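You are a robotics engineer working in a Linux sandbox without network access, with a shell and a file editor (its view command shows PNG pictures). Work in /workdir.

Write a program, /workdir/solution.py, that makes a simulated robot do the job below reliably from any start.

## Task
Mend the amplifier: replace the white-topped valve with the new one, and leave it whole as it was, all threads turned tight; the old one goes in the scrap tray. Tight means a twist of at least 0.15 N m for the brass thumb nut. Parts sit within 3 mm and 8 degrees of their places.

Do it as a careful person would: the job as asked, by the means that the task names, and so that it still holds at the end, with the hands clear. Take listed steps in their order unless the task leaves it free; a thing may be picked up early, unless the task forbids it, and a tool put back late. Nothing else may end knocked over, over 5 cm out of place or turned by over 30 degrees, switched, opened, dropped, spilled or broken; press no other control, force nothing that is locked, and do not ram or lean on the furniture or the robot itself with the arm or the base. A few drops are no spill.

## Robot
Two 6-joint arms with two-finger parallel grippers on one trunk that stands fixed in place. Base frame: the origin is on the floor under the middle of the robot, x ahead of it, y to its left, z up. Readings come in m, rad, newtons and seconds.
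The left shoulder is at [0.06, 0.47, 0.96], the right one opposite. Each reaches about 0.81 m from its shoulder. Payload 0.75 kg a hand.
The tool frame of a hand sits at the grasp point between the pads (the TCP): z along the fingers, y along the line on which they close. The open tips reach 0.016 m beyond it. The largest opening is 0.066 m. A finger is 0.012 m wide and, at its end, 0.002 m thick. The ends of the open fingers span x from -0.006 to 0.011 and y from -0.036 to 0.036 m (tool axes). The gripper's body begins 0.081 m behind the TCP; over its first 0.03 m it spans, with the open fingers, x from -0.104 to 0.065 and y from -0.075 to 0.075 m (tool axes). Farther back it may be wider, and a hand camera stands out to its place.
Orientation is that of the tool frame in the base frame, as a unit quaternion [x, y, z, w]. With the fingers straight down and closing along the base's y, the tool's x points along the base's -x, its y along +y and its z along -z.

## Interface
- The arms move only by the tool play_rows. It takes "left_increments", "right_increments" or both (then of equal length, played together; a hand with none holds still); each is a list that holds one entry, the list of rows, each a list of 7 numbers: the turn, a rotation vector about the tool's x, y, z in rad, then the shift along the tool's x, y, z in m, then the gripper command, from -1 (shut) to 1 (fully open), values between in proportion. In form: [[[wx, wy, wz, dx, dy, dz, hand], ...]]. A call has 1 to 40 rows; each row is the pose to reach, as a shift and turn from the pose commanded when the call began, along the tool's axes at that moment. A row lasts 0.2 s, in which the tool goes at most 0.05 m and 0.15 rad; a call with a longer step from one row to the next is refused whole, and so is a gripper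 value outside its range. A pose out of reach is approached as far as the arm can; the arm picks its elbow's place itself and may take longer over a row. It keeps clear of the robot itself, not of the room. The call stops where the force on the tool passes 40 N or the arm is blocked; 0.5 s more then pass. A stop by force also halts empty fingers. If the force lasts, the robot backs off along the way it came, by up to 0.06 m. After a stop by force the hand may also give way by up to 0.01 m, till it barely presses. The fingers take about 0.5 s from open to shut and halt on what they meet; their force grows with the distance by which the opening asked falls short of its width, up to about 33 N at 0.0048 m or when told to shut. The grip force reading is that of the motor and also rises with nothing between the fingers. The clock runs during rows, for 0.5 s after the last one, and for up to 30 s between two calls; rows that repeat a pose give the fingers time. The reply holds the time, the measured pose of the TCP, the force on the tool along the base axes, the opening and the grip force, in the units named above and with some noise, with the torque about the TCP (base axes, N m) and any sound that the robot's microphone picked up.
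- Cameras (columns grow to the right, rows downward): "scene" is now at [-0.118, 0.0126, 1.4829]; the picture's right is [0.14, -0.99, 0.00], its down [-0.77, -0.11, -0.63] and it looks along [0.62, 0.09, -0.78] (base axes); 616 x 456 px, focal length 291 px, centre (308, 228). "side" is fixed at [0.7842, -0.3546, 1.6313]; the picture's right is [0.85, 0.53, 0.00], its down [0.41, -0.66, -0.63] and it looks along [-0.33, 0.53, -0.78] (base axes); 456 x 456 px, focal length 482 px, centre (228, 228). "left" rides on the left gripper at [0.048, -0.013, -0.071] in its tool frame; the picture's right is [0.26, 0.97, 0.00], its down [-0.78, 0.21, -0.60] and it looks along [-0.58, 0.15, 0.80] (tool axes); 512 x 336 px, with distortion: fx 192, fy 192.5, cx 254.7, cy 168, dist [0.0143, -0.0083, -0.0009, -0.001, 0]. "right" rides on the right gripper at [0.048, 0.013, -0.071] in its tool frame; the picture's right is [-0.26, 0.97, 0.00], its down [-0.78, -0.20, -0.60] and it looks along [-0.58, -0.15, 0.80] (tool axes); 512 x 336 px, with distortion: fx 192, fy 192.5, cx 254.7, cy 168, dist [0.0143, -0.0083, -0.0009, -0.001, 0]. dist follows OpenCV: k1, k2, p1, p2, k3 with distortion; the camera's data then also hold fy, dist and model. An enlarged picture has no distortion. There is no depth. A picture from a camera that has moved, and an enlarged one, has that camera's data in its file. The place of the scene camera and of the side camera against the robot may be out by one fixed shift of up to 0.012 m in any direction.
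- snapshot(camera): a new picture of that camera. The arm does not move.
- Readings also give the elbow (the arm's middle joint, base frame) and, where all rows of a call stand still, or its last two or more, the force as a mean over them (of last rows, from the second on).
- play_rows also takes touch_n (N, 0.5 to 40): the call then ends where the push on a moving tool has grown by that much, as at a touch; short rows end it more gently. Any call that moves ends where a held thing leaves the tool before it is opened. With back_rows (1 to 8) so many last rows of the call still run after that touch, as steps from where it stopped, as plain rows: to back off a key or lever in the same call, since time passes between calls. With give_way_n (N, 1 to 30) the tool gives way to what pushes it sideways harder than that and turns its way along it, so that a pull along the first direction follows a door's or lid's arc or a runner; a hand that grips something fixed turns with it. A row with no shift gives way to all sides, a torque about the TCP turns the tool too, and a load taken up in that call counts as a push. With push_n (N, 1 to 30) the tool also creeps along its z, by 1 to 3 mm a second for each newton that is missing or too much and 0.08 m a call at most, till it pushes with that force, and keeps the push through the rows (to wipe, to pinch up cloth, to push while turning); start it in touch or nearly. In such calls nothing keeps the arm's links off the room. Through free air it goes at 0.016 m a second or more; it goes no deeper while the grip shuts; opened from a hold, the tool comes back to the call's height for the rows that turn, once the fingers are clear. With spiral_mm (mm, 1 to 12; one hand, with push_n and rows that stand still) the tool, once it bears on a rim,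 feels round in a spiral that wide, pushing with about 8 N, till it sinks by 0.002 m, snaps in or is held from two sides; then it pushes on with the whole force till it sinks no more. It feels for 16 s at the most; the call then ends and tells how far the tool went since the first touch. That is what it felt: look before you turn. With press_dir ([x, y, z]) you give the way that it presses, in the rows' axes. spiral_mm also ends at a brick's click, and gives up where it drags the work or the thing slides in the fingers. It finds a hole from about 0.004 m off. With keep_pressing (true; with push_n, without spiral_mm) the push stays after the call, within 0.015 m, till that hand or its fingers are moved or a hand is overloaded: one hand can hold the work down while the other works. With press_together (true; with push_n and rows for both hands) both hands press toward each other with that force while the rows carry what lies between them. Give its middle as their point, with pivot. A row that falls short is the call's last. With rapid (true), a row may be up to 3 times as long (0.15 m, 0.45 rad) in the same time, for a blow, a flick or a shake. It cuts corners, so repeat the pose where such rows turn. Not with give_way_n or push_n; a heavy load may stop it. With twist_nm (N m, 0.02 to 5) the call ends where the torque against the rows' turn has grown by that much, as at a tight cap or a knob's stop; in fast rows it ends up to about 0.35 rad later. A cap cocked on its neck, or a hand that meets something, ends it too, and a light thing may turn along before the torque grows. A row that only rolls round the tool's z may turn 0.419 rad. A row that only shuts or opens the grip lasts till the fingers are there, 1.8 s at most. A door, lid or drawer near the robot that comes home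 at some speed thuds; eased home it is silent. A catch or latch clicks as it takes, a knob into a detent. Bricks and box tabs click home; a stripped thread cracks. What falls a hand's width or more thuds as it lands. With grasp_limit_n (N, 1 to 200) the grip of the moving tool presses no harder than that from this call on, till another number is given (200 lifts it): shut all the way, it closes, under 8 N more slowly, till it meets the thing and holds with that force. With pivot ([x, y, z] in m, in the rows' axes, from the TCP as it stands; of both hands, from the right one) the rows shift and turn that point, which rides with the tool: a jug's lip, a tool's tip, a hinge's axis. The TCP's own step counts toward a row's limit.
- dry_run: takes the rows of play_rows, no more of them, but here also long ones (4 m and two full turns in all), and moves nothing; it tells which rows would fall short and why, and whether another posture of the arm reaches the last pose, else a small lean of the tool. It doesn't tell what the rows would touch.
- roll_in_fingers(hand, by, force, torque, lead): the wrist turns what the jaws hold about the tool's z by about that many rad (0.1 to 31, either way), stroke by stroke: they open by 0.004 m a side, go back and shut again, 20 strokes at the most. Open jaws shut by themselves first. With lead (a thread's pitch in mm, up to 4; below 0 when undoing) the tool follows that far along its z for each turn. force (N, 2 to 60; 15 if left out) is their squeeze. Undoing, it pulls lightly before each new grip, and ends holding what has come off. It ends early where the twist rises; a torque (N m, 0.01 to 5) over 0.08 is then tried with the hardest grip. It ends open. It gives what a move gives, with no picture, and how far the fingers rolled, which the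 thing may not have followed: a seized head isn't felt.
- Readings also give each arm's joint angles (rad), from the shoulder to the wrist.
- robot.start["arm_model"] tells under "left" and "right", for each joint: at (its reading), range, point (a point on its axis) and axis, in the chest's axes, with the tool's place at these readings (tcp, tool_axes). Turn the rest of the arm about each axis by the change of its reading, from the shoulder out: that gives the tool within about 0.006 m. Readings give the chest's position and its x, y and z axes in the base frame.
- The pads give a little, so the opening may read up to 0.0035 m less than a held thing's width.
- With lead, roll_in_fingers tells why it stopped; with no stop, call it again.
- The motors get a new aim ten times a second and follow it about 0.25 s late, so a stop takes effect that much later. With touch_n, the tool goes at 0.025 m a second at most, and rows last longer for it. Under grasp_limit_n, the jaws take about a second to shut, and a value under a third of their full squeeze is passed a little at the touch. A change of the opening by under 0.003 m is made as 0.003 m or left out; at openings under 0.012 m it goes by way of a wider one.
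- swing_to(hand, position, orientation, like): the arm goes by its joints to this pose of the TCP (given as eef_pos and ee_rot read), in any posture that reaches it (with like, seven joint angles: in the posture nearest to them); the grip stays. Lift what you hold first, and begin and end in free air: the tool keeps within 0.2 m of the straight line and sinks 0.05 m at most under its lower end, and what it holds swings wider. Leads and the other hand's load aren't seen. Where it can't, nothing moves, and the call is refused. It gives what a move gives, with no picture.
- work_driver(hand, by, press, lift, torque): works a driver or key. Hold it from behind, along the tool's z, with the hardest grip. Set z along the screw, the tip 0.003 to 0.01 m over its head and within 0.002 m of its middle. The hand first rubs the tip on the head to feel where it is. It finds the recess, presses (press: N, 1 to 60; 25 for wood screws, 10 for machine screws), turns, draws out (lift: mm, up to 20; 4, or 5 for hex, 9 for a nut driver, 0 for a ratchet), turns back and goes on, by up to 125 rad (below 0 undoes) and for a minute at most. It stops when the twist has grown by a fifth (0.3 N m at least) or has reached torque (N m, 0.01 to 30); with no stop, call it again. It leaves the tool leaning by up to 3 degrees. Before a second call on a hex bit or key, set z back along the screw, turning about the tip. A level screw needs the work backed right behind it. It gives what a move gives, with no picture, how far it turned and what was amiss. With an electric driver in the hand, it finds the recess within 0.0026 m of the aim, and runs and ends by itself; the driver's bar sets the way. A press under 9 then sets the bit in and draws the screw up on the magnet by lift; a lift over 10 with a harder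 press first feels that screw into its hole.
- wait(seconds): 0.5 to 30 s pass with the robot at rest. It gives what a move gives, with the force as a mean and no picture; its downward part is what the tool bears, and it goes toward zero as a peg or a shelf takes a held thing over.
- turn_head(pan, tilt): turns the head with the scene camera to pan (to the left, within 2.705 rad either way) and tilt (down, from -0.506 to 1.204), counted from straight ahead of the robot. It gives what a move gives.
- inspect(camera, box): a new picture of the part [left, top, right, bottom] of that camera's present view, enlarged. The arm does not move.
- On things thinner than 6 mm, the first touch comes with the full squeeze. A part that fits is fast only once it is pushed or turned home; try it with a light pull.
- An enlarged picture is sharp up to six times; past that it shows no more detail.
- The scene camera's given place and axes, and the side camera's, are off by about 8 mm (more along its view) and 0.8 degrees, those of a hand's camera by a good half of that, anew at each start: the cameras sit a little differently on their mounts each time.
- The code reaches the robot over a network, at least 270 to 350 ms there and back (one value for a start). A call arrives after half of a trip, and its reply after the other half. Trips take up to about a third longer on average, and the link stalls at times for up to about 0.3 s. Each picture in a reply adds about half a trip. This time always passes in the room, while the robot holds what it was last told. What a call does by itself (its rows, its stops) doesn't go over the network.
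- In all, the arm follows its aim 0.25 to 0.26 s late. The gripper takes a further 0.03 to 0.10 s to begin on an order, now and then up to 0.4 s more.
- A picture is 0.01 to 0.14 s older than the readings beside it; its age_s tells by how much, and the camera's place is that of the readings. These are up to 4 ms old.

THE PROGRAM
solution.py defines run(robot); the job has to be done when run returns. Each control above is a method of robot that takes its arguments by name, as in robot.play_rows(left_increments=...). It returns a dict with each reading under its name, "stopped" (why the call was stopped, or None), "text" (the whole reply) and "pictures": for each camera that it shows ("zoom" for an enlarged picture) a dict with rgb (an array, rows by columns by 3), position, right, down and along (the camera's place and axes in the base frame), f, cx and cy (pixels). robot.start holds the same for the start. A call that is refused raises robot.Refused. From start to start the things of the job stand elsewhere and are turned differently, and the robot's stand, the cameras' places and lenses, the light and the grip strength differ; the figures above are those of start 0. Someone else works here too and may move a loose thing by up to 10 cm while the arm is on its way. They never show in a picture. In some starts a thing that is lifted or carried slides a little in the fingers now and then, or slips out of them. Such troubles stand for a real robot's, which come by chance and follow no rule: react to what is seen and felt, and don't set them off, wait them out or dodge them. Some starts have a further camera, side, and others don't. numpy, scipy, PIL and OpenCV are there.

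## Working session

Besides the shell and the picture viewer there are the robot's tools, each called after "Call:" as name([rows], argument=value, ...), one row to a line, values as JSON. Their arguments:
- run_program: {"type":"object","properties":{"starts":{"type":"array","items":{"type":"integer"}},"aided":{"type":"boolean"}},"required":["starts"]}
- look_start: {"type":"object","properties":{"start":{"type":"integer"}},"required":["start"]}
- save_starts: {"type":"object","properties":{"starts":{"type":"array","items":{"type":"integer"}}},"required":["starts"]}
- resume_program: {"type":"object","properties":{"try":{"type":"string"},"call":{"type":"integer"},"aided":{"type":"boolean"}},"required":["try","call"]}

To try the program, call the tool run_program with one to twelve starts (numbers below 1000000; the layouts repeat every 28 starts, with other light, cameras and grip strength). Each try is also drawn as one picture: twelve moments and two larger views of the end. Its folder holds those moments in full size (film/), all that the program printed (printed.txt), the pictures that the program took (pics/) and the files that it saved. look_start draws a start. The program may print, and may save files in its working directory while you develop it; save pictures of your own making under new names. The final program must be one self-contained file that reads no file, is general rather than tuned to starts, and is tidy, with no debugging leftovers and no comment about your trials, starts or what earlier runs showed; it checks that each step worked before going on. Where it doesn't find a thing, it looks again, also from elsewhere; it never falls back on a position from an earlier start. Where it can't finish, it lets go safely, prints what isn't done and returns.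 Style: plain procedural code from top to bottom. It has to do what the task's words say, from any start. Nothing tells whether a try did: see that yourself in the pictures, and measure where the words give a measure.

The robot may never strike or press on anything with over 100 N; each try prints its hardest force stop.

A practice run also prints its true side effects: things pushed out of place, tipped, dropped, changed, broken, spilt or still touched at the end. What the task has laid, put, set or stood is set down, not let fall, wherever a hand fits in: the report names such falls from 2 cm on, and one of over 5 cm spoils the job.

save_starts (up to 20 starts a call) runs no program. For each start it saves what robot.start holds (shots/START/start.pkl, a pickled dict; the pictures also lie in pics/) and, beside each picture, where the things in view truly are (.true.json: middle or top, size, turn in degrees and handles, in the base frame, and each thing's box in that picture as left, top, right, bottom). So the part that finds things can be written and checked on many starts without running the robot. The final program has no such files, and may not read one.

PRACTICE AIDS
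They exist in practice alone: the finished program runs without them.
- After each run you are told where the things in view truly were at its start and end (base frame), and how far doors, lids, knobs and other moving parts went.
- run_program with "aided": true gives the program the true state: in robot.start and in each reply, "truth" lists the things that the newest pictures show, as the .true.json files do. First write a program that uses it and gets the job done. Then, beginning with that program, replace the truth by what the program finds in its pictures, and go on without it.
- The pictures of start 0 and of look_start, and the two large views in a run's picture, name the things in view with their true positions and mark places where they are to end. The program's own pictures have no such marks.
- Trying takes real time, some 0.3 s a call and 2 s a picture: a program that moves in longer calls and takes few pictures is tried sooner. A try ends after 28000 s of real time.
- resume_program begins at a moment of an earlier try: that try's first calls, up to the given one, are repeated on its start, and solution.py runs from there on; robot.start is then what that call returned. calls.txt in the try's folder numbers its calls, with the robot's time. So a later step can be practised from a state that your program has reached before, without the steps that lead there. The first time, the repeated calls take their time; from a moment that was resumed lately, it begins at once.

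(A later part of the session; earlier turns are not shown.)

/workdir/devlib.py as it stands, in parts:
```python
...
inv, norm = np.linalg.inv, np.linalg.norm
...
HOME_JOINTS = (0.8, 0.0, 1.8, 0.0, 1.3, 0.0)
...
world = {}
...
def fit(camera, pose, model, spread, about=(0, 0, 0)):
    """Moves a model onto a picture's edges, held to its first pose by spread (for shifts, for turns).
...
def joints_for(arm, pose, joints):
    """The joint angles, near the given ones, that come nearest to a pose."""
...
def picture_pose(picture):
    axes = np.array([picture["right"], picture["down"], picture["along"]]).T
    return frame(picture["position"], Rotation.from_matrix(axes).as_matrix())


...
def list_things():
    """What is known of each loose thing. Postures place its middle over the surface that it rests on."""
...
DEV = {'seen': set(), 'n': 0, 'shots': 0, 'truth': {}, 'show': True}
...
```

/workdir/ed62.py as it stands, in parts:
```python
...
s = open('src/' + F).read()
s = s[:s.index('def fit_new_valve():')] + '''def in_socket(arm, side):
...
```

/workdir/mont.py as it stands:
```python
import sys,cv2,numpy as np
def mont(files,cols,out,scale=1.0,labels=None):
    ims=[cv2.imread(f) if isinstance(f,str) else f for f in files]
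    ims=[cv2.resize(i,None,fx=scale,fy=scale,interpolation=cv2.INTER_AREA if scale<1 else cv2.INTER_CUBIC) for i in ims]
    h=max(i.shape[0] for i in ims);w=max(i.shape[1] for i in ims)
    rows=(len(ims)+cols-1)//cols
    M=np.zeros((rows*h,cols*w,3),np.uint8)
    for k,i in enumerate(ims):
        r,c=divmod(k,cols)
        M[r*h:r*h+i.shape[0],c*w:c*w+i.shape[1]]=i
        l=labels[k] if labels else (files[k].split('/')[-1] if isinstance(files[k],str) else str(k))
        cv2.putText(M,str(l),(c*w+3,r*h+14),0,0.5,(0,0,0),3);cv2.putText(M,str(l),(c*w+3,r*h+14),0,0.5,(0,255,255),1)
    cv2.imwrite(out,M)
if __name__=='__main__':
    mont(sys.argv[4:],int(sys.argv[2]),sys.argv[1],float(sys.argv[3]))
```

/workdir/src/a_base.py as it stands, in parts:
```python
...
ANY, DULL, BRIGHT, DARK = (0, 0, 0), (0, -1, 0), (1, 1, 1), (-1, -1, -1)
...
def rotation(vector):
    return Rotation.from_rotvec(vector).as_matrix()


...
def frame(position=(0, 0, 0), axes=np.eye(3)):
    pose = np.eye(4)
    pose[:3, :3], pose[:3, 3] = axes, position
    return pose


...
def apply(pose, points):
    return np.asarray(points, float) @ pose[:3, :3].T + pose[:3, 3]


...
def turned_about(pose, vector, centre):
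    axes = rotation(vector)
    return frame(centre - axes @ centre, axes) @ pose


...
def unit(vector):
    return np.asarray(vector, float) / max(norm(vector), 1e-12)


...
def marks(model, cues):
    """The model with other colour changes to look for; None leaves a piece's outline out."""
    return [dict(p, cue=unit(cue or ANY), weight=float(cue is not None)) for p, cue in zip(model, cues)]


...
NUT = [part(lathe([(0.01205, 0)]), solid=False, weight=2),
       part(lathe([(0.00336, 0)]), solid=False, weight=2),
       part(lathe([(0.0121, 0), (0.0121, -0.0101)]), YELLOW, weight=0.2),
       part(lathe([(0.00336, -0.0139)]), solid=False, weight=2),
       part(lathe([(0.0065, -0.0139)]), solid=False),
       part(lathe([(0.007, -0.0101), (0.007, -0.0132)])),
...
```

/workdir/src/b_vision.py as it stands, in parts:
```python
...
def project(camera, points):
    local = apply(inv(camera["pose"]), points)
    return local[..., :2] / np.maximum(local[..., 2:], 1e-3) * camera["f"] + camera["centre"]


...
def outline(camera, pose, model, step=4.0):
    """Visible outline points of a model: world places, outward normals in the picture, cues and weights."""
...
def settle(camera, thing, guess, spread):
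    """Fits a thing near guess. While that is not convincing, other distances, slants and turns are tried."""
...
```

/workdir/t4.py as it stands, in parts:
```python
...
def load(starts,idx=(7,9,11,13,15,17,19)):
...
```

View /workdir/runs/066_start155/film.png

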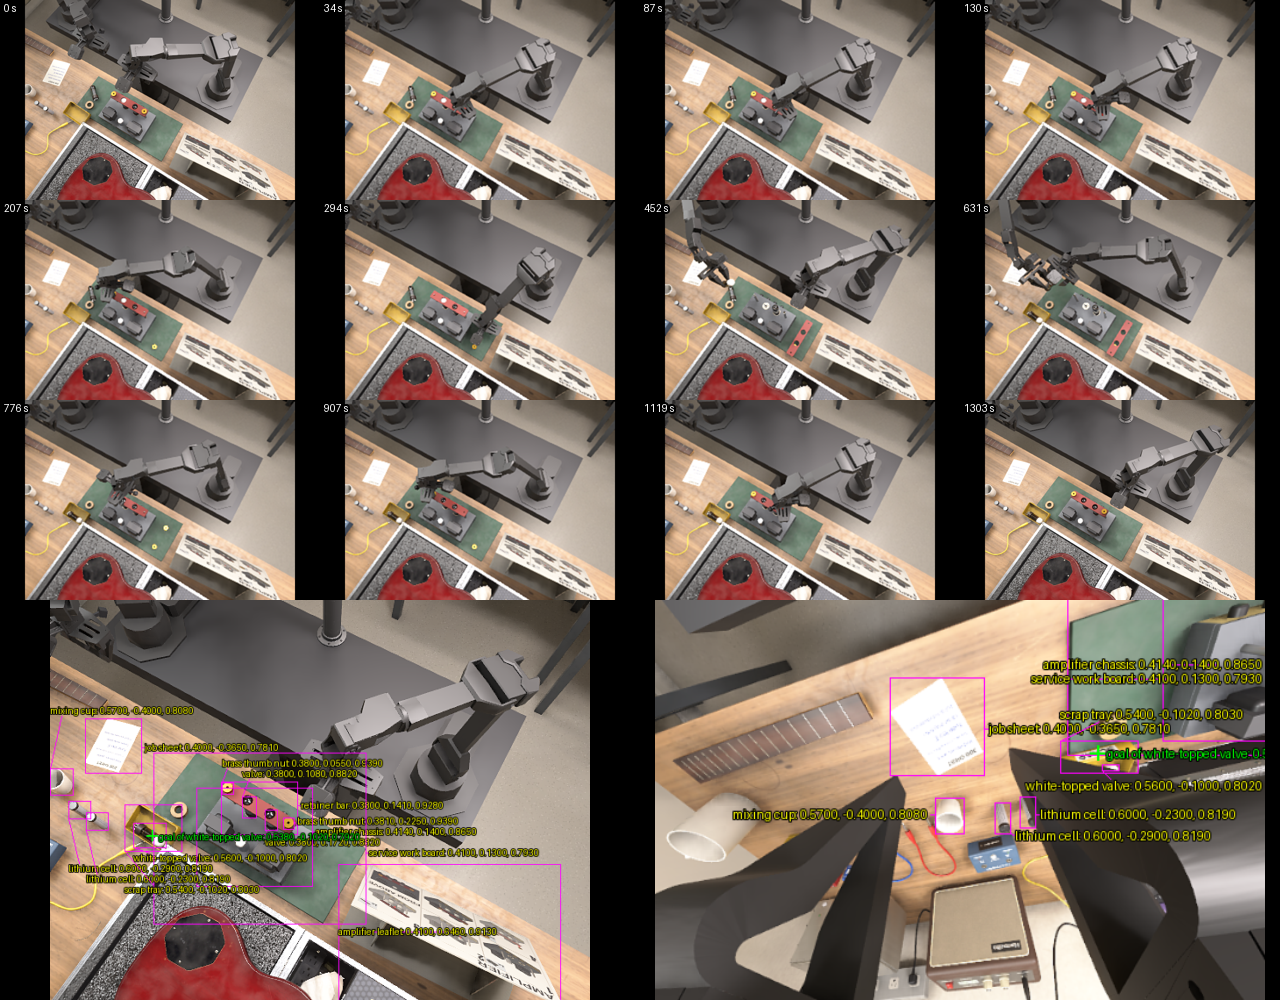

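Call:
run_program(starts=[170,175,180,185,191,195])

```text
start 170: the program ran to its end; ended at 1815 s after 997 calls; force stops 0; side effects: none; picture: runs/067_start170/film.png
truly, at the start (base frame, m): retainer bar middle [0.48, 0.14, 0.928], turned -90.0 degrees; valve middle [0.48, 0.172, 0.882], turned -90.0 degrees; valve middle [0.664, -0.116, 0.795], turned 33.0 degrees; brass thumb nut middle [0.48, 0.225, 0.939], turned -90.0 degrees; brass thumb nut middle [0.48, 0.055, 0.939], turned -90.0 degrees; white-topped valve middle [0.48, 0.108, 0.882], turned -90.0 degrees; scrap top [0.45, -0.07, 0.796], turned -90.0 degrees; scrap tray middle [0.45, -0.07, 0.807], turned -90.0 degrees; amplifier chassis middle [0.514, 0.14, 0.865], turned -90.0 degrees; service work board middle [0.51, 0.13, 0.793], turned -90.0 degrees
truly, at the end (base frame, m): retainer bar middle [0.48, 0.141, 0.928], turned -90.0 degrees; valve middle [0.48, 0.172, 0.882], turned -90.0 degrees; valve middle [0.48, 0.108, 0.882], turned -52.0 degrees; brass thumb nut middle [0.48, 0.225, 0.939], turned -164.0 degrees; brass thumb nut middle [0.48, 0.055, 0.939], turned -85.0 degrees; white-topped valve middle [0.455, -0.069, 0.812], turned -1.0 degrees; scrap top [0.45, -0.07, 0.796], turned -90.0 degrees; job sheet middle [0.5, -0.365, 0.781], its own corners [[0.416, -0.332, 0.78], [0.441, -0.434, 0.781], [0.584, -0.398, 0.78], [0.559, -0.296, 0.78]], 100% lying open; amplifier chassis middle [0.514, 0.14, 0.865], turned -90.0 degrees; scrap tray middle [0.45, -0.07, 0.807], turned -90.0 degrees; service work board middle [0.51, 0.13, 0.793], turned -90.0 degrees
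truly, parts that move: guitar blend knob turns from 0 (shut) to 300 (open) degrees: 300 at the start, 300 to 300 on the way, 300 at the end; case carrying handle turns from 0 (shut) to 90 (open) degrees: 0 at the start, 0 to 0 on the way, 0 at the end; guitar tone knob turns from 0 (shut) to 300 (open) degrees: 300 at the start, 300 to 300 on the way, 300 at the end; test button slides from 0 (shut) to 2 (open) mm: -0 at the start, -0 to -0 on the way, -0 at the end
take off the right nut: the nut slipped out of the fingers
take off the right nut: the left arm finds no way to get there
fit the new valve: a pose is beyond the right arm's joints
The right nut stands firm against 0.26 N m.
The left nut stands firm against 0.41 N m.
The right nut stands firm against 0.24 N m.
The left nut stands firm against 0.49 N m.
The amplifier is mended.

start 175: the program ran to its end; ended at 1228 s after 686 calls; force stops 0; side effects: none; picture: runs/067_start175/film.png
truly, at the start (base frame, m): retainer bar middle [0.38, 0.19, 0.928], turned -90.0 degrees; valve middle [0.38, 0.222, 0.882], turned -90.0 degrees; valve middle [0.489, 0.003, 0.807], turned -39.0 degrees; brass thumb nut middle [0.38, 0.275, 0.939], turned -90.0 degrees; brass thumb nut middle [0.38, 0.105, 0.939], turned -90.0 degrees; white-topped valve middle [0.38, 0.158, 0.882], turned -90.0 degrees; scrap top [0.378, -0.041, 0.796], turned -179.0 degrees; amplifier chassis middle [0.414, 0.19, 0.865], turned -90.0 degrees; scrap tray middle [0.378, -0.041, 0.807], turned -179.0 degrees; service work board middle [0.41, 0.18, 0.793], turned -90.0 degrees; cavity cover middle [0.703, 0.24, 0.932], turned -90.0 degrees; job sheet middle [0.4, -0.315, 0.781], its own corners [[0.316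, -0.282, 0.78], [0.341, -0.384, 0.781], [0.484, -0.348, 0.78], [0.459, -0.246, 0.78]], 100% lying open; truss rod wrench middle [0.601, 0.529, 0.8], turned -8.0 degrees; lithium cell middle [0.6, -0.18, 0.819], turned -10.0 degrees
truly, at the end (base frame, m): retainer bar middle [0.381, 0.189, 0.928], turned -90.0 degrees; valve middle [0.38, 0.222, 0.882], turned -90.0 degrees; valve middle [0.38, 0.158, 0.882], turned 106.0 degrees; brass thumb nut middle [0.38, 0.275, 0.939], turned -168.0 degrees; brass thumb nut middle [0.38, 0.105, 0.939], turned 177.0 degrees; white-topped valve middle [0.381, -0.045, 0.812], turned -90.0 degrees; scrap top [0.378, -0.041, 0.796], turned -179.0 degrees; amplifier chassis middle [0.414, 0.19, 0.865], turned -90.0 degrees; job sheet middle [0.4, -0.315, 0.781], its own corners [[0.316, -0.282, 0.78], [0.341, -0.384, 0.781], [0.484, -0.348, 0.78], [0.459, -0.246, 0.78]], 100% lying open; service work board middle [0.41, 0.18, 0.793], turned -90.0 degrees; mixing cup middle [0.57, -0.35, 0.808], turned -90.0 degrees; scrap tray middle [0.378, -0.041, 0.807], turned -179.0 degrees; lithium cell middle [0.6, -0.24, 0.819], turned 30.0 degrees; practice fretboard middle [0.325, -0.6, 0.79], turned -88.0 degrees; lithium cell middle [0.6, -0.18, 0.819], turned -10.0 degrees; cavity cover middle [0.703, 0.24, 0.932], turned -90.0 degrees
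truly, parts that move: guitar blend knob turns from 0 (shut) to 300 (open) degrees: 300 at the start, 300 to 300 on the way, 300 at the end; guitar tone knob turns from 0 (shut) to 300 (open) degrees: 300 at the start, 300 to 300 on the way, 300 at the end; case carrying handle turns from 0 (shut) to 90 (open) degrees: 0 at the start, 0 to 0 on the way, 0 at the end
The right nut stands firm against 0.48 N m.
The left nut stands firm against 0.42 N m.
The right nut stands firm against 0.46 N m.
The left nut stands firm against 0.34 N m.
The amplifier is mended.

start 180: the program ran to its end; ended at 1699 s after 905 calls; force stops 0; side effects: none; picture: runs/067_start180/film.png
truly, at the start (base frame, m): retainer bar middle [0.43, 0.09, 0.928], turned -90.0 degrees; valve middle [0.43, 0.122, 0.882], turned -90.0 degrees; valve middle [0.556, -0.226, 0.795], turned -98.0 degrees; brass thumb nut middle [0.43, 0.175, 0.939], turned -90.0 degrees; brass thumb nut middle [0.43, 0.005, 0.939], turned -90.0 degrees; white-topped valve middle [0.43, 0.058, 0.882], turned -90.0 degrees; scrap top [0.437, -0.173, 0.796], turned 38.0 degrees; amplifier chassis middle [0.464, 0.09, 0.865], turned -90.0 degrees; scrap tray middle [0.437, -0.173, 0.807], turned 38.0 degrees; service work board middle [0.46, 0.08, 0.793], turned -90.0 degrees
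truly, at the end (base frame, m): retainer bar middle [0.429, 0.089, 0.928], turned -89.0 degrees; valve middle [0.429, 0.121, 0.882], turned -90.0 degrees; valve middle [0.429, 0.057, 0.882], turned -43.0 degrees; brass thumb nut middle [0.429, 0.174, 0.939], turned -174.0 degrees; brass thumb nut middle [0.429, 0.004, 0.939], turned -96.0 degrees; white-topped valve middle [0.442, -0.175, 0.812], turned -54.0 degrees; scrap top [0.437, -0.173, 0.796], turned 38.0 degrees; scrap tray middle [0.437, -0.173, 0.807], turned 38.0 degrees; job sheet middle [0.45, -0.415, 0.781], its own corners [[0.365, -0.382, 0.78], [0.391, -0.484, 0.781], [0.534, -0.448, 0.78], [0.509, -0.346, 0.78]], 100% lying open; amplifier chassis middle [0.463, 0.089, 0.865], turned -90.0 degrees; amplifier leaflet middle [0.449, 0.608, 0.913], turned -95.0 degrees; service work board middle [0.46, 0.08, 0.793], turned -90.0 degrees
truly, parts that move: case carrying handle turns from 0 (shut) to 90 (open) degrees: 0 at the start, 0 to 0 on the way, 0 at the end; guitar blend knob turns from 0 (shut) to 300 (open) degrees: 300 at the start, 300 to 300 on the way, 300 at the end; guitar tone knob turns from 0 (shut) to 300 (open) degrees: 300 at the start, 300 to 300 on the way, 300 at the end
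The right nut stands firm against 0.25 N m.
The left nut stands firm against 0.37 N m.
The right nut stands firm against 0.27 N m.
The left nut stands firm against 0.38 N m.
The amplifier is mended.

start 185: the program ran to its end; ended at 970 s after 542 calls; force stops 0; side effects: none; picture: runs/067_start185/film.png
truly, at the start (base frame, m): retainer bar middle [0.43, 0.14, 0.928], turned -90.0 degrees; valve middle [0.43, 0.172, 0.882], turned -90.0 degrees; valve middle [0.559, -0.09, 0.806], turned 129.0 degrees; brass thumb nut middle [0.43, 0.225, 0.939], turned -90.0 degrees; brass thumb nut middle [0.43, 0.055, 0.939], turned -90.0 degrees; white-topped valve middle [0.43, 0.108, 0.882], turned -90.0 degrees; scrap top [0.4, -0.07, 0.796], turned -90.0 degrees; scrap tray middle [0.4, -0.07, 0.807], turned -90.0 degrees; amplifier chassis middle [0.464, 0.14, 0.865], turned -90.0 degrees; service work board middle [0.46, 0.13, 0.793], turned -90.0 degrees
truly, at the end (base frame, m): retainer bar middle [0.431, 0.14, 0.928], turned -90.0 degrees; valve middle [0.43, 0.172, 0.882], turned -90.0 degrees; valve middle [0.43, 0.108, 0.882], turned -163.0 degrees; brass thumb nut middle [0.526, 0.338, 0.799], turned -158.0 degrees; brass thumb nut middle [0.456, 0.327, 0.799], turned 139.0 degrees; white-topped valve middle [0.405, -0.068, 0.811], turned 0.0 degrees; scrap top [0.401, -0.07, 0.796], turned -90.0 degrees; amplifier chassis middle [0.464, 0.14, 0.865], turned -90.0 degrees; job sheet middle [0.45, -0.365, 0.781], its own corners [[0.366, -0.332, 0.78], [0.391, -0.434, 0.781], [0.534, -0.398, 0.78], [0.509, -0.296, 0.78]], 100% lying open; service work board middle [0.46, 0.13, 0.793], turned -90.0 degrees; scrap tray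 middle [0.401, -0.07, 0.807], turned -90.0 degrees
truly, parts that move: case carrying handle turns from 0 (shut) to 90 (open) degrees: 0 at the start, 0 to 0 on the way, 0 at the end; guitar blend knob turns from 0 (shut) to 300 (open) degrees: 300 at the start, 300 to 300 on the way, 300 at the end; guitar tone knob turns from 0 (shut) to 300 (open) degrees: 300 at the start, 300 to 300 on the way, 300 at the end
take off the right nut: the left arm was stopped: out of reach
put on the right nut: the nut slipped out of the fingers
put on the right nut: a pose is beyond the left arm's joints
put on the right nut: a pose is beyond the left arm's joints
put on the right nut: a pose is beyond the left arm's joints
put on the right nut: a pose is beyond the left arm's joints
put on the right nut: a pose is beyond the left arm's joints
put on the right nut: a pose is beyond the left arm's joints
Not done: put on the right nut, put on the left nut, go over the right nut again, go over the left nut again

start 191: the program ran to its end; ended at 1790 s after 962 calls; force stops 0; side effects: none; picture: runs/067_start191/film.png
truly, at the start (base frame, m): retainer bar middle [0.38, 0.04, 0.928], turned -90.0 degrees; valve middle [0.38, 0.072, 0.882], turned -90.0 degrees; valve middle [0.56, -0.193, 0.795], turned 173.0 degrees; brass thumb nut middle [0.38, 0.125, 0.939], turned -90.0 degrees; brass thumb nut middle [0.38, -0.045, 0.939], turned -90.0 degrees; white-topped valve middle [0.38, 0.008, 0.882], turned -90.0 degrees; scrap top [0.35, -0.17, 0.796], turned -90.0 degrees; scrap tray middle [0.35, -0.17, 0.807], turned -90.0 degrees; amplifier chassis middle [0.414, 0.04, 0.865], turned -90.0 degrees; service work board middle [0.41, 0.03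, 0.793], turned -90.0 degrees; lithium cell middle [0.6, -0.33, 0.819], turned -10.0 degrees; yellow guitar plug middle [0.609, -0.225, 0.787], turned 62.0 degrees; job sheet middle [0.4, -0.465, 0.781], its own corners [[0.316, -0.432, 0.78], [0.341, -0.534, 0.781], [0.484, -0.498, 0.78], [0.459, -0.396, 0.78]], 100% lying open
truly, at the end (base frame, m): retainer bar middle [0.379, 0.042, 0.928], turned -91.0 degrees; valve middle [0.379, 0.073, 0.882], turned -90.0 degrees; valve middle [0.379, 0.009, 0.882], turned -14.0 degrees; brass thumb nut middle [0.379, 0.126, 0.939], turned 175.0 degrees; brass thumb nut middle [0.378, -0.044, 0.939], turned -161.0 degrees; white-topped valve middle [0.347, -0.167, 0.812], turned 0.0 degrees; scrap top [0.35, -0.169, 0.796], turned -90.0 degrees; scrap tray middle [0.35, -0.169, 0.807], turned -90.0 degrees; amplifier leaflet middle [0.408, 0.569, 0.913], turned -95.0 degrees; job sheet middle [0.4, -0.465, 0.781], its own corners [[0.316, -0.432, 0.78], [0.341, -0.534, 0.781], [0.484, -0.498, 0.78], [0.459, -0.396, 0.78]], 100% lying open; amplifier chassis middle [0.413, 0.041, 0.865], turned -90.0 degrees; lithium cell middle [0.6, -0.33, 0.819], turned -10.0 degrees; lithium cell middle [0.6, -0.39, 0.819], turned 30.0 degrees; truss rod wrench middle [0.601, 0.379, 0.8], turned -8.0 degrees; service work board middle [0.41, 0.03, 0.793], turned -90.0 degrees; dusting cloth middle [0.649, 0.392, 0.842], its own corners [[0.607, 0.388, 0.81], [0.653, 0.342, 0.838], [0.71, 0.41, 0.845], [0.652, 0.372, 0.843]], 66% lying open
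truly, parts that move: case carrying handle turns from 0 (shut) to 90 (open) degrees: 0 at the start, 0 to 0 on the way, 0 at the end; guitar blend knob turns from 0 (shut) to 300 (open) degrees: 300 at the start, 300 to 300 on the way, 300 at the end; guitar tone knob turns from 0 (shut) to 300 (open) degrees: 300 at the start, 300 to 300 on the way, 300 at the end
The right nut stands firm against 0.27 N m.
The left nut stands firm against 0.48 N m.
The right nut stands firm against 0.22 N m.
The left nut stands firm against 0.38 N m.
The amplifier is mended.

start 195: the program ran to its end; ended at 1240 s after 694 calls; force stops 0; side effects: none; picture: runs/067_start195/film.png
truly, at the start (base frame, m): retainer bar middle [0.33, 0.09, 0.928], turned -90.0 degrees; valve middle [0.33, 0.122, 0.882], turned -90.0 degrees; valve middle [0.518, -0.136, 0.795], turned -23.0 degrees; brass thumb nut middle [0.33, 0.175, 0.939], turned -90.0 degrees; brass thumb nut middle [0.33, 0.005, 0.939], turned -90.0 degrees; white-topped valve middle [0.33, 0.058, 0.882], turned -90.0 degrees; scrap top [0.316, -0.152, 0.796], turned -62.0 degrees; scrap tray middle [0.316, -0.152, 0.807], turned -62.0 degrees; amplifier chassis middle [0.364, 0.09, 0.865], turned -90.0 degrees; service work board middle [0.36, 0.08, 0.793], turned -90.0 degrees; lithium cell middle [0.55, -0.28, 0.819], turned -10.0 degrees; yellow guitar plug middle [0.559, -0.175, 0.787], turned -125.0 degrees; cavity cover middle [0.653, 0.14, 0.932], turned -90.0 degrees
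truly, at the end (base frame, m): retainer bar middle [0.33, 0.09, 0.928], turned -90.0 degrees; valve middle [0.33, 0.123, 0.882], turned -90.0 degrees; valve middle [0.329, 0.059, 0.882], turned -13.0 degrees; brass thumb nut middle [0.33, 0.176, 0.939], turned 177.0 degrees; brass thumb nut middle [0.329, 0.006, 0.939], turned -146.0 degrees; white-topped valve middle [0.322, -0.145, 0.811], turned 29.0 degrees; scrap top [0.316, -0.151, 0.796], turned -61.0 degrees; scrap tray middle [0.316, -0.151, 0.807], turned -61.0 degrees; job sheet middle [0.35, -0.415, 0.781], its own corners [[0.266, -0.382, 0.78], [0.291, -0.484, 0.781], [0.434, -0.448, 0.78], [0.409, -0.346, 0.78]], 100% lying open; amplifier chassis middle [0.363, 0.091, 0.865], turned -90.0 degrees; lithium cell middle [0.55, -0.28, 0.819], turned -10.0 degrees; lithium cell middle [0.55, -0.34, 0.819], turned 30.0 degrees; amplifier leaflet middle [0.354, 0.597, 0.913], turned -93.0 degrees; mixing cup middle [0.52, -0.45, 0.808], turned -90.0 degrees; service work board middle [0.36, 0.08, 0.793], turned -90.0 degrees; truss rod wrench middle [0.551, 0.429, 0.8], turned -8.0 degrees
truly, parts that move: guitar blend knob turns from 0 (shut) to 300 (open) degrees: 300 at the start, 300 to 300 on the way, 300 at the end; guitar tone knob turns from 0 (shut) to 300 (open) degrees: 300 at the start, 300 to 300 on the way, 300 at the end; test button slides from 0 (shut) to 2 (open) mm: -0 at the start, -0 to -0 on the way, -0 at the end; case carrying handle turns from 0 (shut) to 90 (open) degrees: 0 at the start, 0 to 0 on the way, 0 at the end
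The right nut stands firm against 0.35 N m.
The left nut stands firm against 0.39 N m.
The right nut stands firm against 0.41 N m.
The left nut stands firm against 0.41 N m.
The amplifier is mended.
```

```bash
cd /workdir; tail -62 runs/067_start185/calls.txt | tr '\n' ';'; echo; ls runs/067_start185/pics/*.png | tail -14 | xargs -n1 basename | tr '\n' ' '; cat > t42.py <<'EOF'
import pickle, glob, json, sys, numpy as np
import devlib as L
from devlib import *
L.log = lambda *a: None
w, n = pickle.load(open('runs/057_start115/cp_newleft.pkl', 'rb')); world.update(w); arm = w['left']
print(np.round(arm['ranges'], 2).tolist())
for f in sorted(glob.glob('runs/067_start185/pics/*_zoom.json'), key=lambda s: int(s.split('/')[-1].split('_')[0]))[-12:]:
    j = json.load(open(f)); tool = picture_pose(j) @ inv(arm['given mount'])
    q = joints_for(arm, tool, np.array(HOME_JOINTS))
    print(f.split('/')[-1], np.round(tool[:3, 3], 3), 'z', np.round(tool[:3, 2], 2), 'y', np.round(tool[:3, 1], 2), np.round(q, 2))
EOF
python3 build.py lib; python3 t42.py; cmp solution.py final_065.py; python3 mont.py m.png 4 0.55 $(ls runs/067_start185/pics/*.png | tail -8)
```

```text
481 864.7 s inspect;482 866.7 s play_rows;483 867.9 s play_rows;484 869.2 s play_rows;485 870.4 s play_rows;486 871.7 s play_rows;487 872.9 s play_rows;488 875.3 s play_rows;489 877.1 s play_rows;490 877.5 s inspect;491 881.0 s play_rows;492 882.5 s play_rows;493 884.4 s play_rows;494 885.8 s play_rows;495 887.7 s play_rows;496 888.0 s inspect;497 890.1 s inspect;498 890.9 s inspect;499 893.8 s play_rows;500 895.3 s play_rows;501 895.6 s inspect;502 898.3 s play_rows;503 900.0 s play_rows;504 902.0 s play_rows;505 903.7 s play_rows;506 904.0 s inspect;507 907.5 s play_rows;508 907.8 s inspect;509 911.2 s play_rows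;510 913.1 s play_rows;511 914.9 s play_rows;512 916.3 s play_rows;513 916.7 s inspect;514 920.0 s play_rows;515 921.9 s play_rows;516 923.8 s play_rows;517 925.2 s play_rows;518 925.6 s inspect;519 929.1 s play_rows;520 930.4 s play_rows;521 930.7 s inspect;522 934.1 s play_rows;523 935.7 s play_rows;524 937.5 s play_rows;525 939.4 s play_rows;526 939.8 s inspect;527 943.0 s play_rows;528 944.6 s play_rows;529 946.5 s play_rows;530 948.0 s play_rows;531 948.3 s inspect;532 951.9 s play_rows;533 952.2 s inspect;534 955.6 s play_rows;535 957.4 s play_rows;536 959.2 s play_rows;537 960.6 s play_rows;538 961.0 s inspect;539 964.2 s play_rows;540 966.1 s play_rows;541 967.8 s play_rows;542 969.8 s play_rows;
544_zoom.png 550_zoom.png 551_zoom.png 552_zoom.png 555_zoom.png 560_zoom.png 562_zoom.png 568_zoom.png 573_zoom.png 576_zoom.png 581_zoom.png 586_zoom.png 588_zoom.png 593_zoom.png [[-3.05, 3.05], [-1.82, 1.22], [0.03, 3.11], [-3.05, 3.05], [-1.83, 2.2], [-3.05, 3.05]]
551_zoom.json [0.36  0.351 1.04 ] z [-0.02 -0.08 -1.  ] y [ 0.34  0.94 -0.08] [ 0.33 -0.13  1.78  0.08  1.48 -0.03]
552_zoom.json [0.36  0.351 1.041] z [-0.02 -0.08 -1.  ] y [ 0.34  0.94 -0.08] [ 0.33 -0.13  1.78  0.08  1.48 -0.03]
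555_zoom.json [0.424 0.32  0.943] z [-0.02 -0.07 -1.  ] y [-0.19  0.98 -0.06] [0.36 0.17 1.75 0.07 1.21 0.52]
560_zoom.json [0.441 0.333 0.853] z [ 0.34 -0.03 -0.94] y [-0.06  1.   -0.06] [ 0.39  0.2   2.11 -0.21  0.51  0.63]
562_zoom.json [0.448 0.332 0.83 ] z [ 0.34 -0.04 -0.94] y [-0.02  1.   -0.05] [ 0.38  0.27  2.1  -0.2   0.45  0.58]
568_zoom.json [0.448 0.329 0.854] z [ 0.2  -0.05 -0.98] y [-0.05  1.   -0.06] [ 0.36  0.26  1.97 -0.04  0.7   0.44]
573_zoom.json [0.44  0.332 0.855] z [ 0.33 -0.03 -0.94] y [-0.06  1.   -0.05] [ 0.4   0.2   2.11 -0.21  0.52  0.63]
576_zoom.json [0.448 0.331 0.83 ] z [ 0.33 -0.   -0.94] y [-0.13  0.99 -0.05] [ 0.41  0.28  2.08 -0.28  0.49  0.77]
581_zoom.json [0.449 0.327 0.854] z [ 0.21 -0.05 -0.98] y [-0.05  1.   -0.06] [ 0.37  0.26  1.97 -0.05  0.69  0.46]
586_zoom.json [0.439 0.331 0.856] z [ 0.33 -0.03 -0.94] y [-0.06  1.   -0.06] [ 0.4   0.19  2.1  -0.19  0.53  0.62]
588_zoom.json [0.449 0.332 0.83 ] z [ 0.34 -0.03 -0.94] y [-0.05  1.   -0.05] [ 0.39  0.28  2.09 -0.23  0.45  0.63]
593_zoom.json [0.448 0.329 0.853] z [ 0.2  -0.05 -0.98] y [-0.05  1.   -0.06] [ 0.36  0.26  1.97 -0.04  0.7   0.44]
```

View /workdir/m.png

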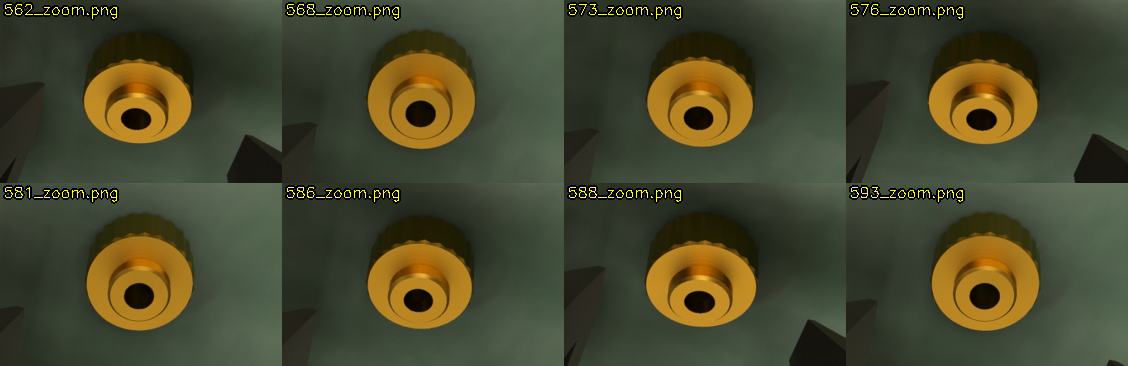

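View /workdir/runs/067_start185/film.png

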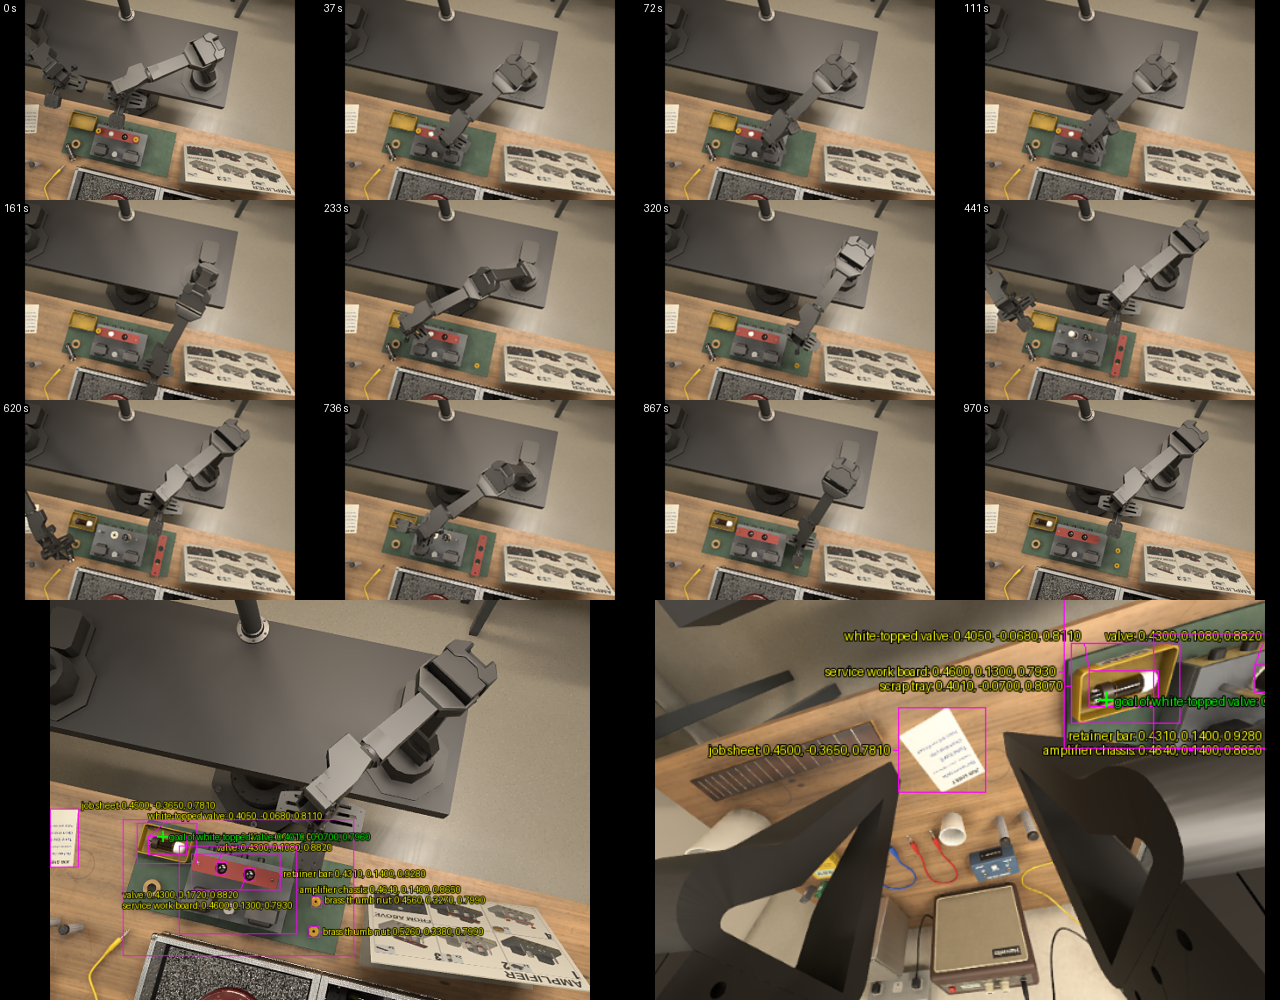

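```bash
cd /workdir; sed -n '/^NUT = /,/^BAR = /p' src/a_base.py | head -12; sed -n '/^def outline/,/^def fit/p' src/b_vision.py; cat > t43.py <<'EOF'
import pickle, glob, json, sys, numpy as np, cv2
import devlib as L
from devlib import *
L.DEV['show'] = False; L.log = lambda *a: None; L.list_things()
nut = world['nut'][-1]; tiles = []
for k in (555, 560, 562, 568, 573, 576, 581, 586, 588, 593):
    j = json.load(open(f'runs/067_start185/pics/{k}_zoom.json'))
    img = cv2.imread(f'runs/067_start185/pics/{k}_zoom.png')[..., ::-1].astype(np.float32)
    cam = {'image': img, 'pose': picture_pose(j), 'f': j['f'], 'centre': np.array([j['cx'], j['cy']]), 'screens': []}
    ys, xs = np.nonzero((img[..., 0] - img[..., 2] > 25) & (img[..., 0] > img[..., 1]))
    ray = cam['pose'][:3, :3] @ np.r_[(np.array([xs.mean(), ys.mean()]) - cam['centre']) / cam['f'], 1]
    mid = cam['pose'][:3, 3] + ray * (0.799 - cam['pose'][2, 3]) / ray[2]
    g = frame(mid) @ frame(axes=rotation((np.pi, 0, 0))) @ frame((0, 0, 0.005))
    g, q = settle(cam, nut, g, (0.01, 0.1))
    out = []
    for flip in (0, np.pi):
        f = turned_about(g, g[:3, 0] * flip, apply(g, nut['middle']))
        p, q = settle(cam, nut, f, (0.006, 0.1))
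        facing = unit(apply(inv(p), cam['pose'][:3, 3]) - nut['middle'])[2]
        out.append('q %.2f facing %.2f axis %s z %.4f' % (q, facing, np.round(p[:3, 2], 2), apply(p, nut['middle'])[2]))
        if k in (560, 562):
            im = img.copy(); pts = project(cam, outline(cam, p, NUT)[0])
            for x, y in pts: cv2.circle(im, (int(x), int(y)), 1, (0, 255, 0), -1)
            tiles.append(im)
    print(k, *out, sep=' | ')
cv2.imwrite('m.png', np.vstack([np.hstack(tiles[:2]), np.hstack(tiles[2:])])[..., ::-1])
EOF
python3 t43.py
```

```text
NUT = [part(lathe([(0.01205, 0)]), solid=False, weight=2),
       part(lathe([(0.00336, 0)]), solid=False, weight=2),
       part(lathe([(0.0121, 0), (0.0121, -0.0101)]), YELLOW, weight=0.2),
       part(lathe([(0.00336, -0.0139)]), solid=False, weight=2),
       part(lathe([(0.0065, -0.0139)]), solid=False),
       part(lathe([(0.007, -0.0101), (0.007, -0.0132)])),
       part(lathe([(0.012, -0.01)]), solid=False, weight=0.3)]
BAR = [part(slab((-0.019, 0.019), (-0.098, 0.098), (-BAR_THICKNESS, 0), 0.006), RED),
def outline(camera, pose, model, step=4.0):
    """Visible outline points of a model: world places, outward normals in the picture, cues and weights."""
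    height, width = camera["image"].shape[:2]
    pieces, rows = placed(pose, model), [np.zeros((0, 9))]
    for piece in pieces:
        corners = in_front(camera, piece["points"])
        if not piece["weight"] or not len(corners):
            continue
        pixels, depth = project(camera, corners), apply(inv(camera["pose"]), corners)[:, 2]
        hull = cv2.convexHull(pixels.astype(np.float32), returnPoints=False)[:, 0]
        sides = pixels[np.roll(hull, -1)] - pixels[hull]
        lengths = norm(sides, axis=1) + 1e-9
        run_up = np.r_[0, np.cumsum(lengths)]
        stations = np.arange(step / 2, run_up[-1], step)
        k = np.searchsorted(run_up, stations) - 1
        a, b, share = hull[k], np.roll(hull, -1)[k], (stations - run_up[k]) / lengths[k]
        share = share * depth[a] / (share * depth[a] + (1 - share) * depth[b])
        points = corners[a] + (corners[b] - corners[a]) * share[:, None]
        spots = project(camera, points)
        keep = (spots > 3).all(axis=1) & (spots < (width - 4, height - 4)).all(axis=1)
        keep &= apply(inv(pose), points)[:, 2] > piece["above"]
        keep[keep] = ~hidden(camera, points[keep], [p for p in pieces if p is not piece] + camera["screens"])
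        normals = np.c_[sides[k, 1], -sides[k, 0]] / lengths[k, None]
        rows.append(np.c_[points, normals, np.tile(np.r_[piece["cue"], piece["weight"]], (len(k), 1))][keep])
    rows = np.vstack(rows)
    return rows[:, :3], rows[:, 3:5], rows[:, 5:8], rows[:, 8]


def contrast(change, cues):
    return np.where(cues.any(axis=1)[:, None], np.einsum("nsc,nc->ns", change, cues), norm(change, axis=2))


def find_edges(camera, pixels, normals, cues, reach):
    """For each outline point, how far along its normal the picture's edge lies, and how clear it is."""
    steps = np.arange(-reach - 1.5, reach + 1.6, 0.5)
    along = np.c_[-normals[:, 1], normals[:, 0]]
    profile = sum(sample(camera["image"], (pixels + k * along)[:, None] + steps[:, None] * normals[:, None])
                  for k in (-1.2, 0, 1.2)) / 3
    edge = contrast(profile[:, :-4] - profile[:, 4:], cues)
    before, middle, after, steps = edge[:, :-2], edge[:, 1:-1], edge[:, 2:], steps[3:-3]
    peaks = (middle >= before) & (middle > after)
    best = (peaks * np.sqrt(middle.clip(0)) * np.exp(-0.5 * (steps / reach) ** 2)).argmax(axis=1)
    a, b, c, found = (values[np.arange(len(best)), best] for values in (before, middle, after, peaks))
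    offset = steps[best] + 0.25 * np.clip((a - c) / np.minimum(a - 2 * b + c, -1e-6), -1, 1)
    return offset, np.clip((b - 3) / 15, 0, 1) * found


def edge_slopes(camera, points, normals, centre):
    """How many pixels each outline point moves along its normal for a shift, and for a turn about centre."""
    seen = apply(inv(camera["pose"]), points)
    slope = np.c_[normals, -(normals * seen[:, :2]).sum(axis=1) / seen[:, 2]] * camera["f"] / seen[:, 2:]
    slope = slope @ camera["pose"][:3, :3].T
    return np.c_[slope, np.cross(points - centre, slope)]


def uncertainty(camera, pose, model, centre):
    """The covariance of a fitted pose's shift and turn, from the edges that the picture shows."""
    points, normals, cues, weights = outline(camera, pose, model)
    offset, clarity = find_edges(camera, project(camera, points), normals, cues, 2)
    slopes = edge_slopes(camera, points, normals, centre) / EDGE_ERROR
    return inv(np.eye(6) + (slopes.T * clarity * weights * (np.abs(offset) < 1)) @ slopes)


def fit(camera, pose, model, spread, about=(0, 0, 0)):
555 | q 0.94 facing -0.94 axis [-0.02 -0.07 -1.  ] z 0.7876 | q 0.79 facing 0.94 axis [0.01 0.07 1.  ] z 0.7879
560 | q 0.75 facing -0.78 axis [-0.02 -0.06 -1.  ] z 0.7890 | q 0.76 facing 0.79 axis [0.01 0.05 1.  ] z 0.7890
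562 | q 0.66 facing -0.73 axis [-0.02 -0.05 -1.  ] z 0.7894 | q 0.74 facing 0.74 axis [0.01 0.05 1.  ] z 0.7893
568 | q 0.85 facing -0.85 axis [-0.02 -0.06 -1.  ] z 0.7890 | q 0.75 facing 0.86 axis [0.01 0.06 1.  ] z 0.7890
573 | q 0.75 facing -0.78 axis [-0.03 -0.06 -1.  ] z 0.7889 | q 0.76 facing 0.79 axis [0.01 0.05 1.  ] z 0.7889
576 | q 0.65 facing -0.73 axis [-0.02 -0.06 -1.  ] z 0.7890 | q 0.74 facing 0.74 axis [0.01 0.05 1.  ] z 0.7888
581 | q 0.85 facing -0.85 axis [-0.02 -0.06 -1.  ] z 0.7888 | q 0.76 facing 0.86 axis [0.01 0.06 1.  ] z 0.7888
586 | q 0.75 facing -0.78 axis [-0.03 -0.06 -1.  ] z 0.7890 | q 0.76 facing 0.79 axis [0.01 0.05 1.  ] z 0.7889
588 | q 0.65 facing -0.73 axis [-0.02 -0.06 -1.  ] z 0.7895 | q 0.74 facing 0.74 axis [0.01 0.05 1.  ] z 0.7892
593 | q 0.84 facing -0.85 axis [-0.02 -0.06 -1.  ] z 0.7888 | q 0.75 facing 0.86 axis [0.01 0.06 1.  ] z 0.7888[ WARN:0@22.535] global loadsave.cpp:1063 imwrite_ Unsupported depth image for selected encoder is fallbacked to CV_8U.
```

View /workdir/m.png

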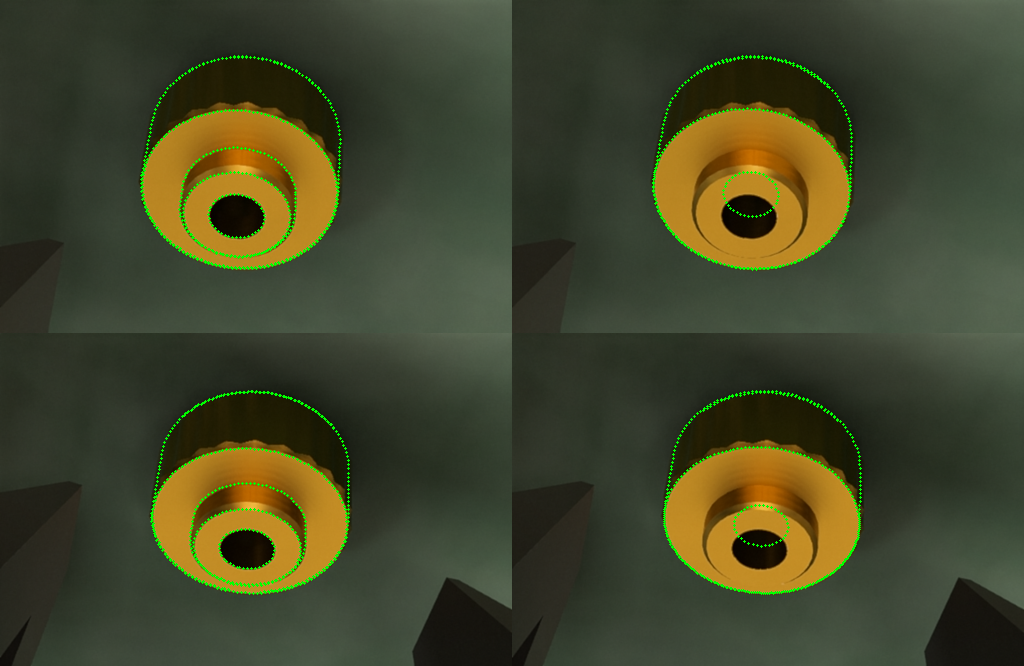

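```bash
cd /workdir; sed -n '/^def marks/,/^def /p' src/a_base.py | head -8; ls runs/*/k*_nut.pkl | wc -l; nproc; cat > t44.py <<'EOF'
import pickle, glob, json, sys, numpy as np, cv2
from multiprocessing import Pool
import devlib as L
from devlib import *
L.DEV['show'] = False; L.log = lambda *a: None; L.list_things(); cv2.setNumThreads(1)
nut = world['nut'][-1]
BORE = marks(NUT, [None, ANY, None, ANY])
def both(cam, g):
    out = []
    for flip in (0, np.pi):
        f = turned_about(g, g[:3, 0] * flip, apply(g, nut['middle']))
        p, q = settle(cam, nut, f, (0.006, 0.1))
        facing = unit(apply(inv(p), cam['pose'][:3, 3]) - nut['middle'])[2]
        out.append((q, facing, fit(cam, p, BORE, (1e-6, 1e-6))[1], p[2, 2]))
    return out
def one(f):
    try:
        k = pickle.load(open(f, 'rb')); cam = dict(k['camera'], image=k['camera']['image'].astype(np.float32))
        return f, both(cam, k['guess'])
    except Exception as e:
        return f, None
def pic(k):
    j = json.load(open(f'runs/067_start185/pics/{k}_zoom.json'))
    img = cv2.imread(f'runs/067_start185/pics/{k}_zoom.png')[..., ::-1].astype(np.float32)
    cam = {'image': img, 'pose': picture_pose(j), 'f': j['f'], 'centre': np.array([j['cx'], j['cy']]), 'screens': []}
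    ys, xs = np.nonzero((img[..., 0] - img[..., 2] > 25) & (img[..., 0] > img[..., 1]))
    ray = cam['pose'][:3, :3] @ np.r_[(np.array([xs.mean(), ys.mean()]) - cam['centre']) / cam['f'], 1]
    mid = cam['pose'][:3, 3] + ray * (0.799 - cam['pose'][2, 3]) / ray[2]
    g = settle(cam, nut, frame(mid) @ frame(axes=rotation((np.pi, 0, 0))) @ frame((0, 0, 0.005)), (0.01, 0.1))[0]
    return str(k), both(cam, g)
if __name__ == '__main__':
    files = sorted(glob.glob('runs/0[4-6]*/k*_nut.pkl'))
    with Pool(4) as p:
        res = p.map(pic, (555, 560, 562, 568, 576)) + p.map(one, files[::max(1, len(files) // 500)] + sorted(glob.glob('runs/060*/k*_nut.pkl')))
    pickle.dump(res, open('t44.pkl', 'wb'))
EOF
OMP_NUM_THREADS=1 OPENBLAS_NUM_THREADS=1 timeout 560 python3 t44.py; cat > t45.py <<'EOF'
import pickle, numpy as np
res = [(f, np.array(r)) for f, r in dict(pickle.load(open('t44.pkl', 'rb'))).items() if r and max(r[0][0], r[1][0]) > 0.6]
print(len(res))
for wgt in (0, 0.15, 0.3, 0.5):
    m = np.array([(r[:, 0] - 0.05 * r[:, 1] + wgt * r[:, 2]) @ (1, -1) for f, r in res])
    print(wgt, 'flipped', (m < 0).sum(), 'pct', np.round(np.percentile(m, [1, 2, 5, 10, 50]), 2))
for f, r in res:
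    a, b = [(r[:, 0] - 0.05 * r[:, 1] + w * r[:, 2]) @ (1, -1) for w in (0, 0.3)]
    if min(a, b) < 0.06 or len(f) < 5: print(f[5:] or f, '%.2f %.2f' % (a, b), np.round(r, 2).tolist())
EOF
python3 t45.py
```

```text
def marks(model, cues):
    """The model with other colour changes to look for; None leaves a piece's outline out."""
    return [dict(p, cue=unit(cue or ANY), weight=float(cue is not None)) for p, cue in zip(model, cues)]


def finger_tips(opening):
735
2
630
0 flipped 4 pct [0.11 0.22 0.29 0.42 0.57]
0.15 flipped 2 pct [0.24 0.28 0.34 0.46 0.69]
0.3 flipped 2 pct [0.29 0.33 0.4  0.5  0.81]
0.5 flipped 2 pct [0.32 0.38 0.47 0.55 0.98]
555 0.25 0.52 [[0.94, -0.94, 1.0, -1.0], [0.79, 0.94, 0.08, 1.0]]
560 0.06 0.31 [[0.75, -0.78, 1.0, -1.0], [0.76, 0.79, 0.19, 1.0]]
562 -0.00 0.26 [[0.66, -0.73, 1.0, -1.0], [0.74, 0.74, 0.1, 1.0]]
568 0.18 0.48 [[0.85, -0.85, 1.0, -1.0], [0.75, 0.86, 0.0, 1.0]]
576 -0.02 0.25 [[0.65, -0.73, 1.0, -1.0], [0.74, 0.74, 0.1, 1.0]]
040_start7/k0526_nut.pkl -0.14 -0.14 [[0.86, 0.98, 0.0, 1.0], [0.9, -0.98, 0.0, -1.0]]
060_start115/k0372_nut.pkl -0.24 -0.24 [[0.82, 0.96, 0.0, 1.0], [0.96, -0.96, 0.0, -1.0]]
```

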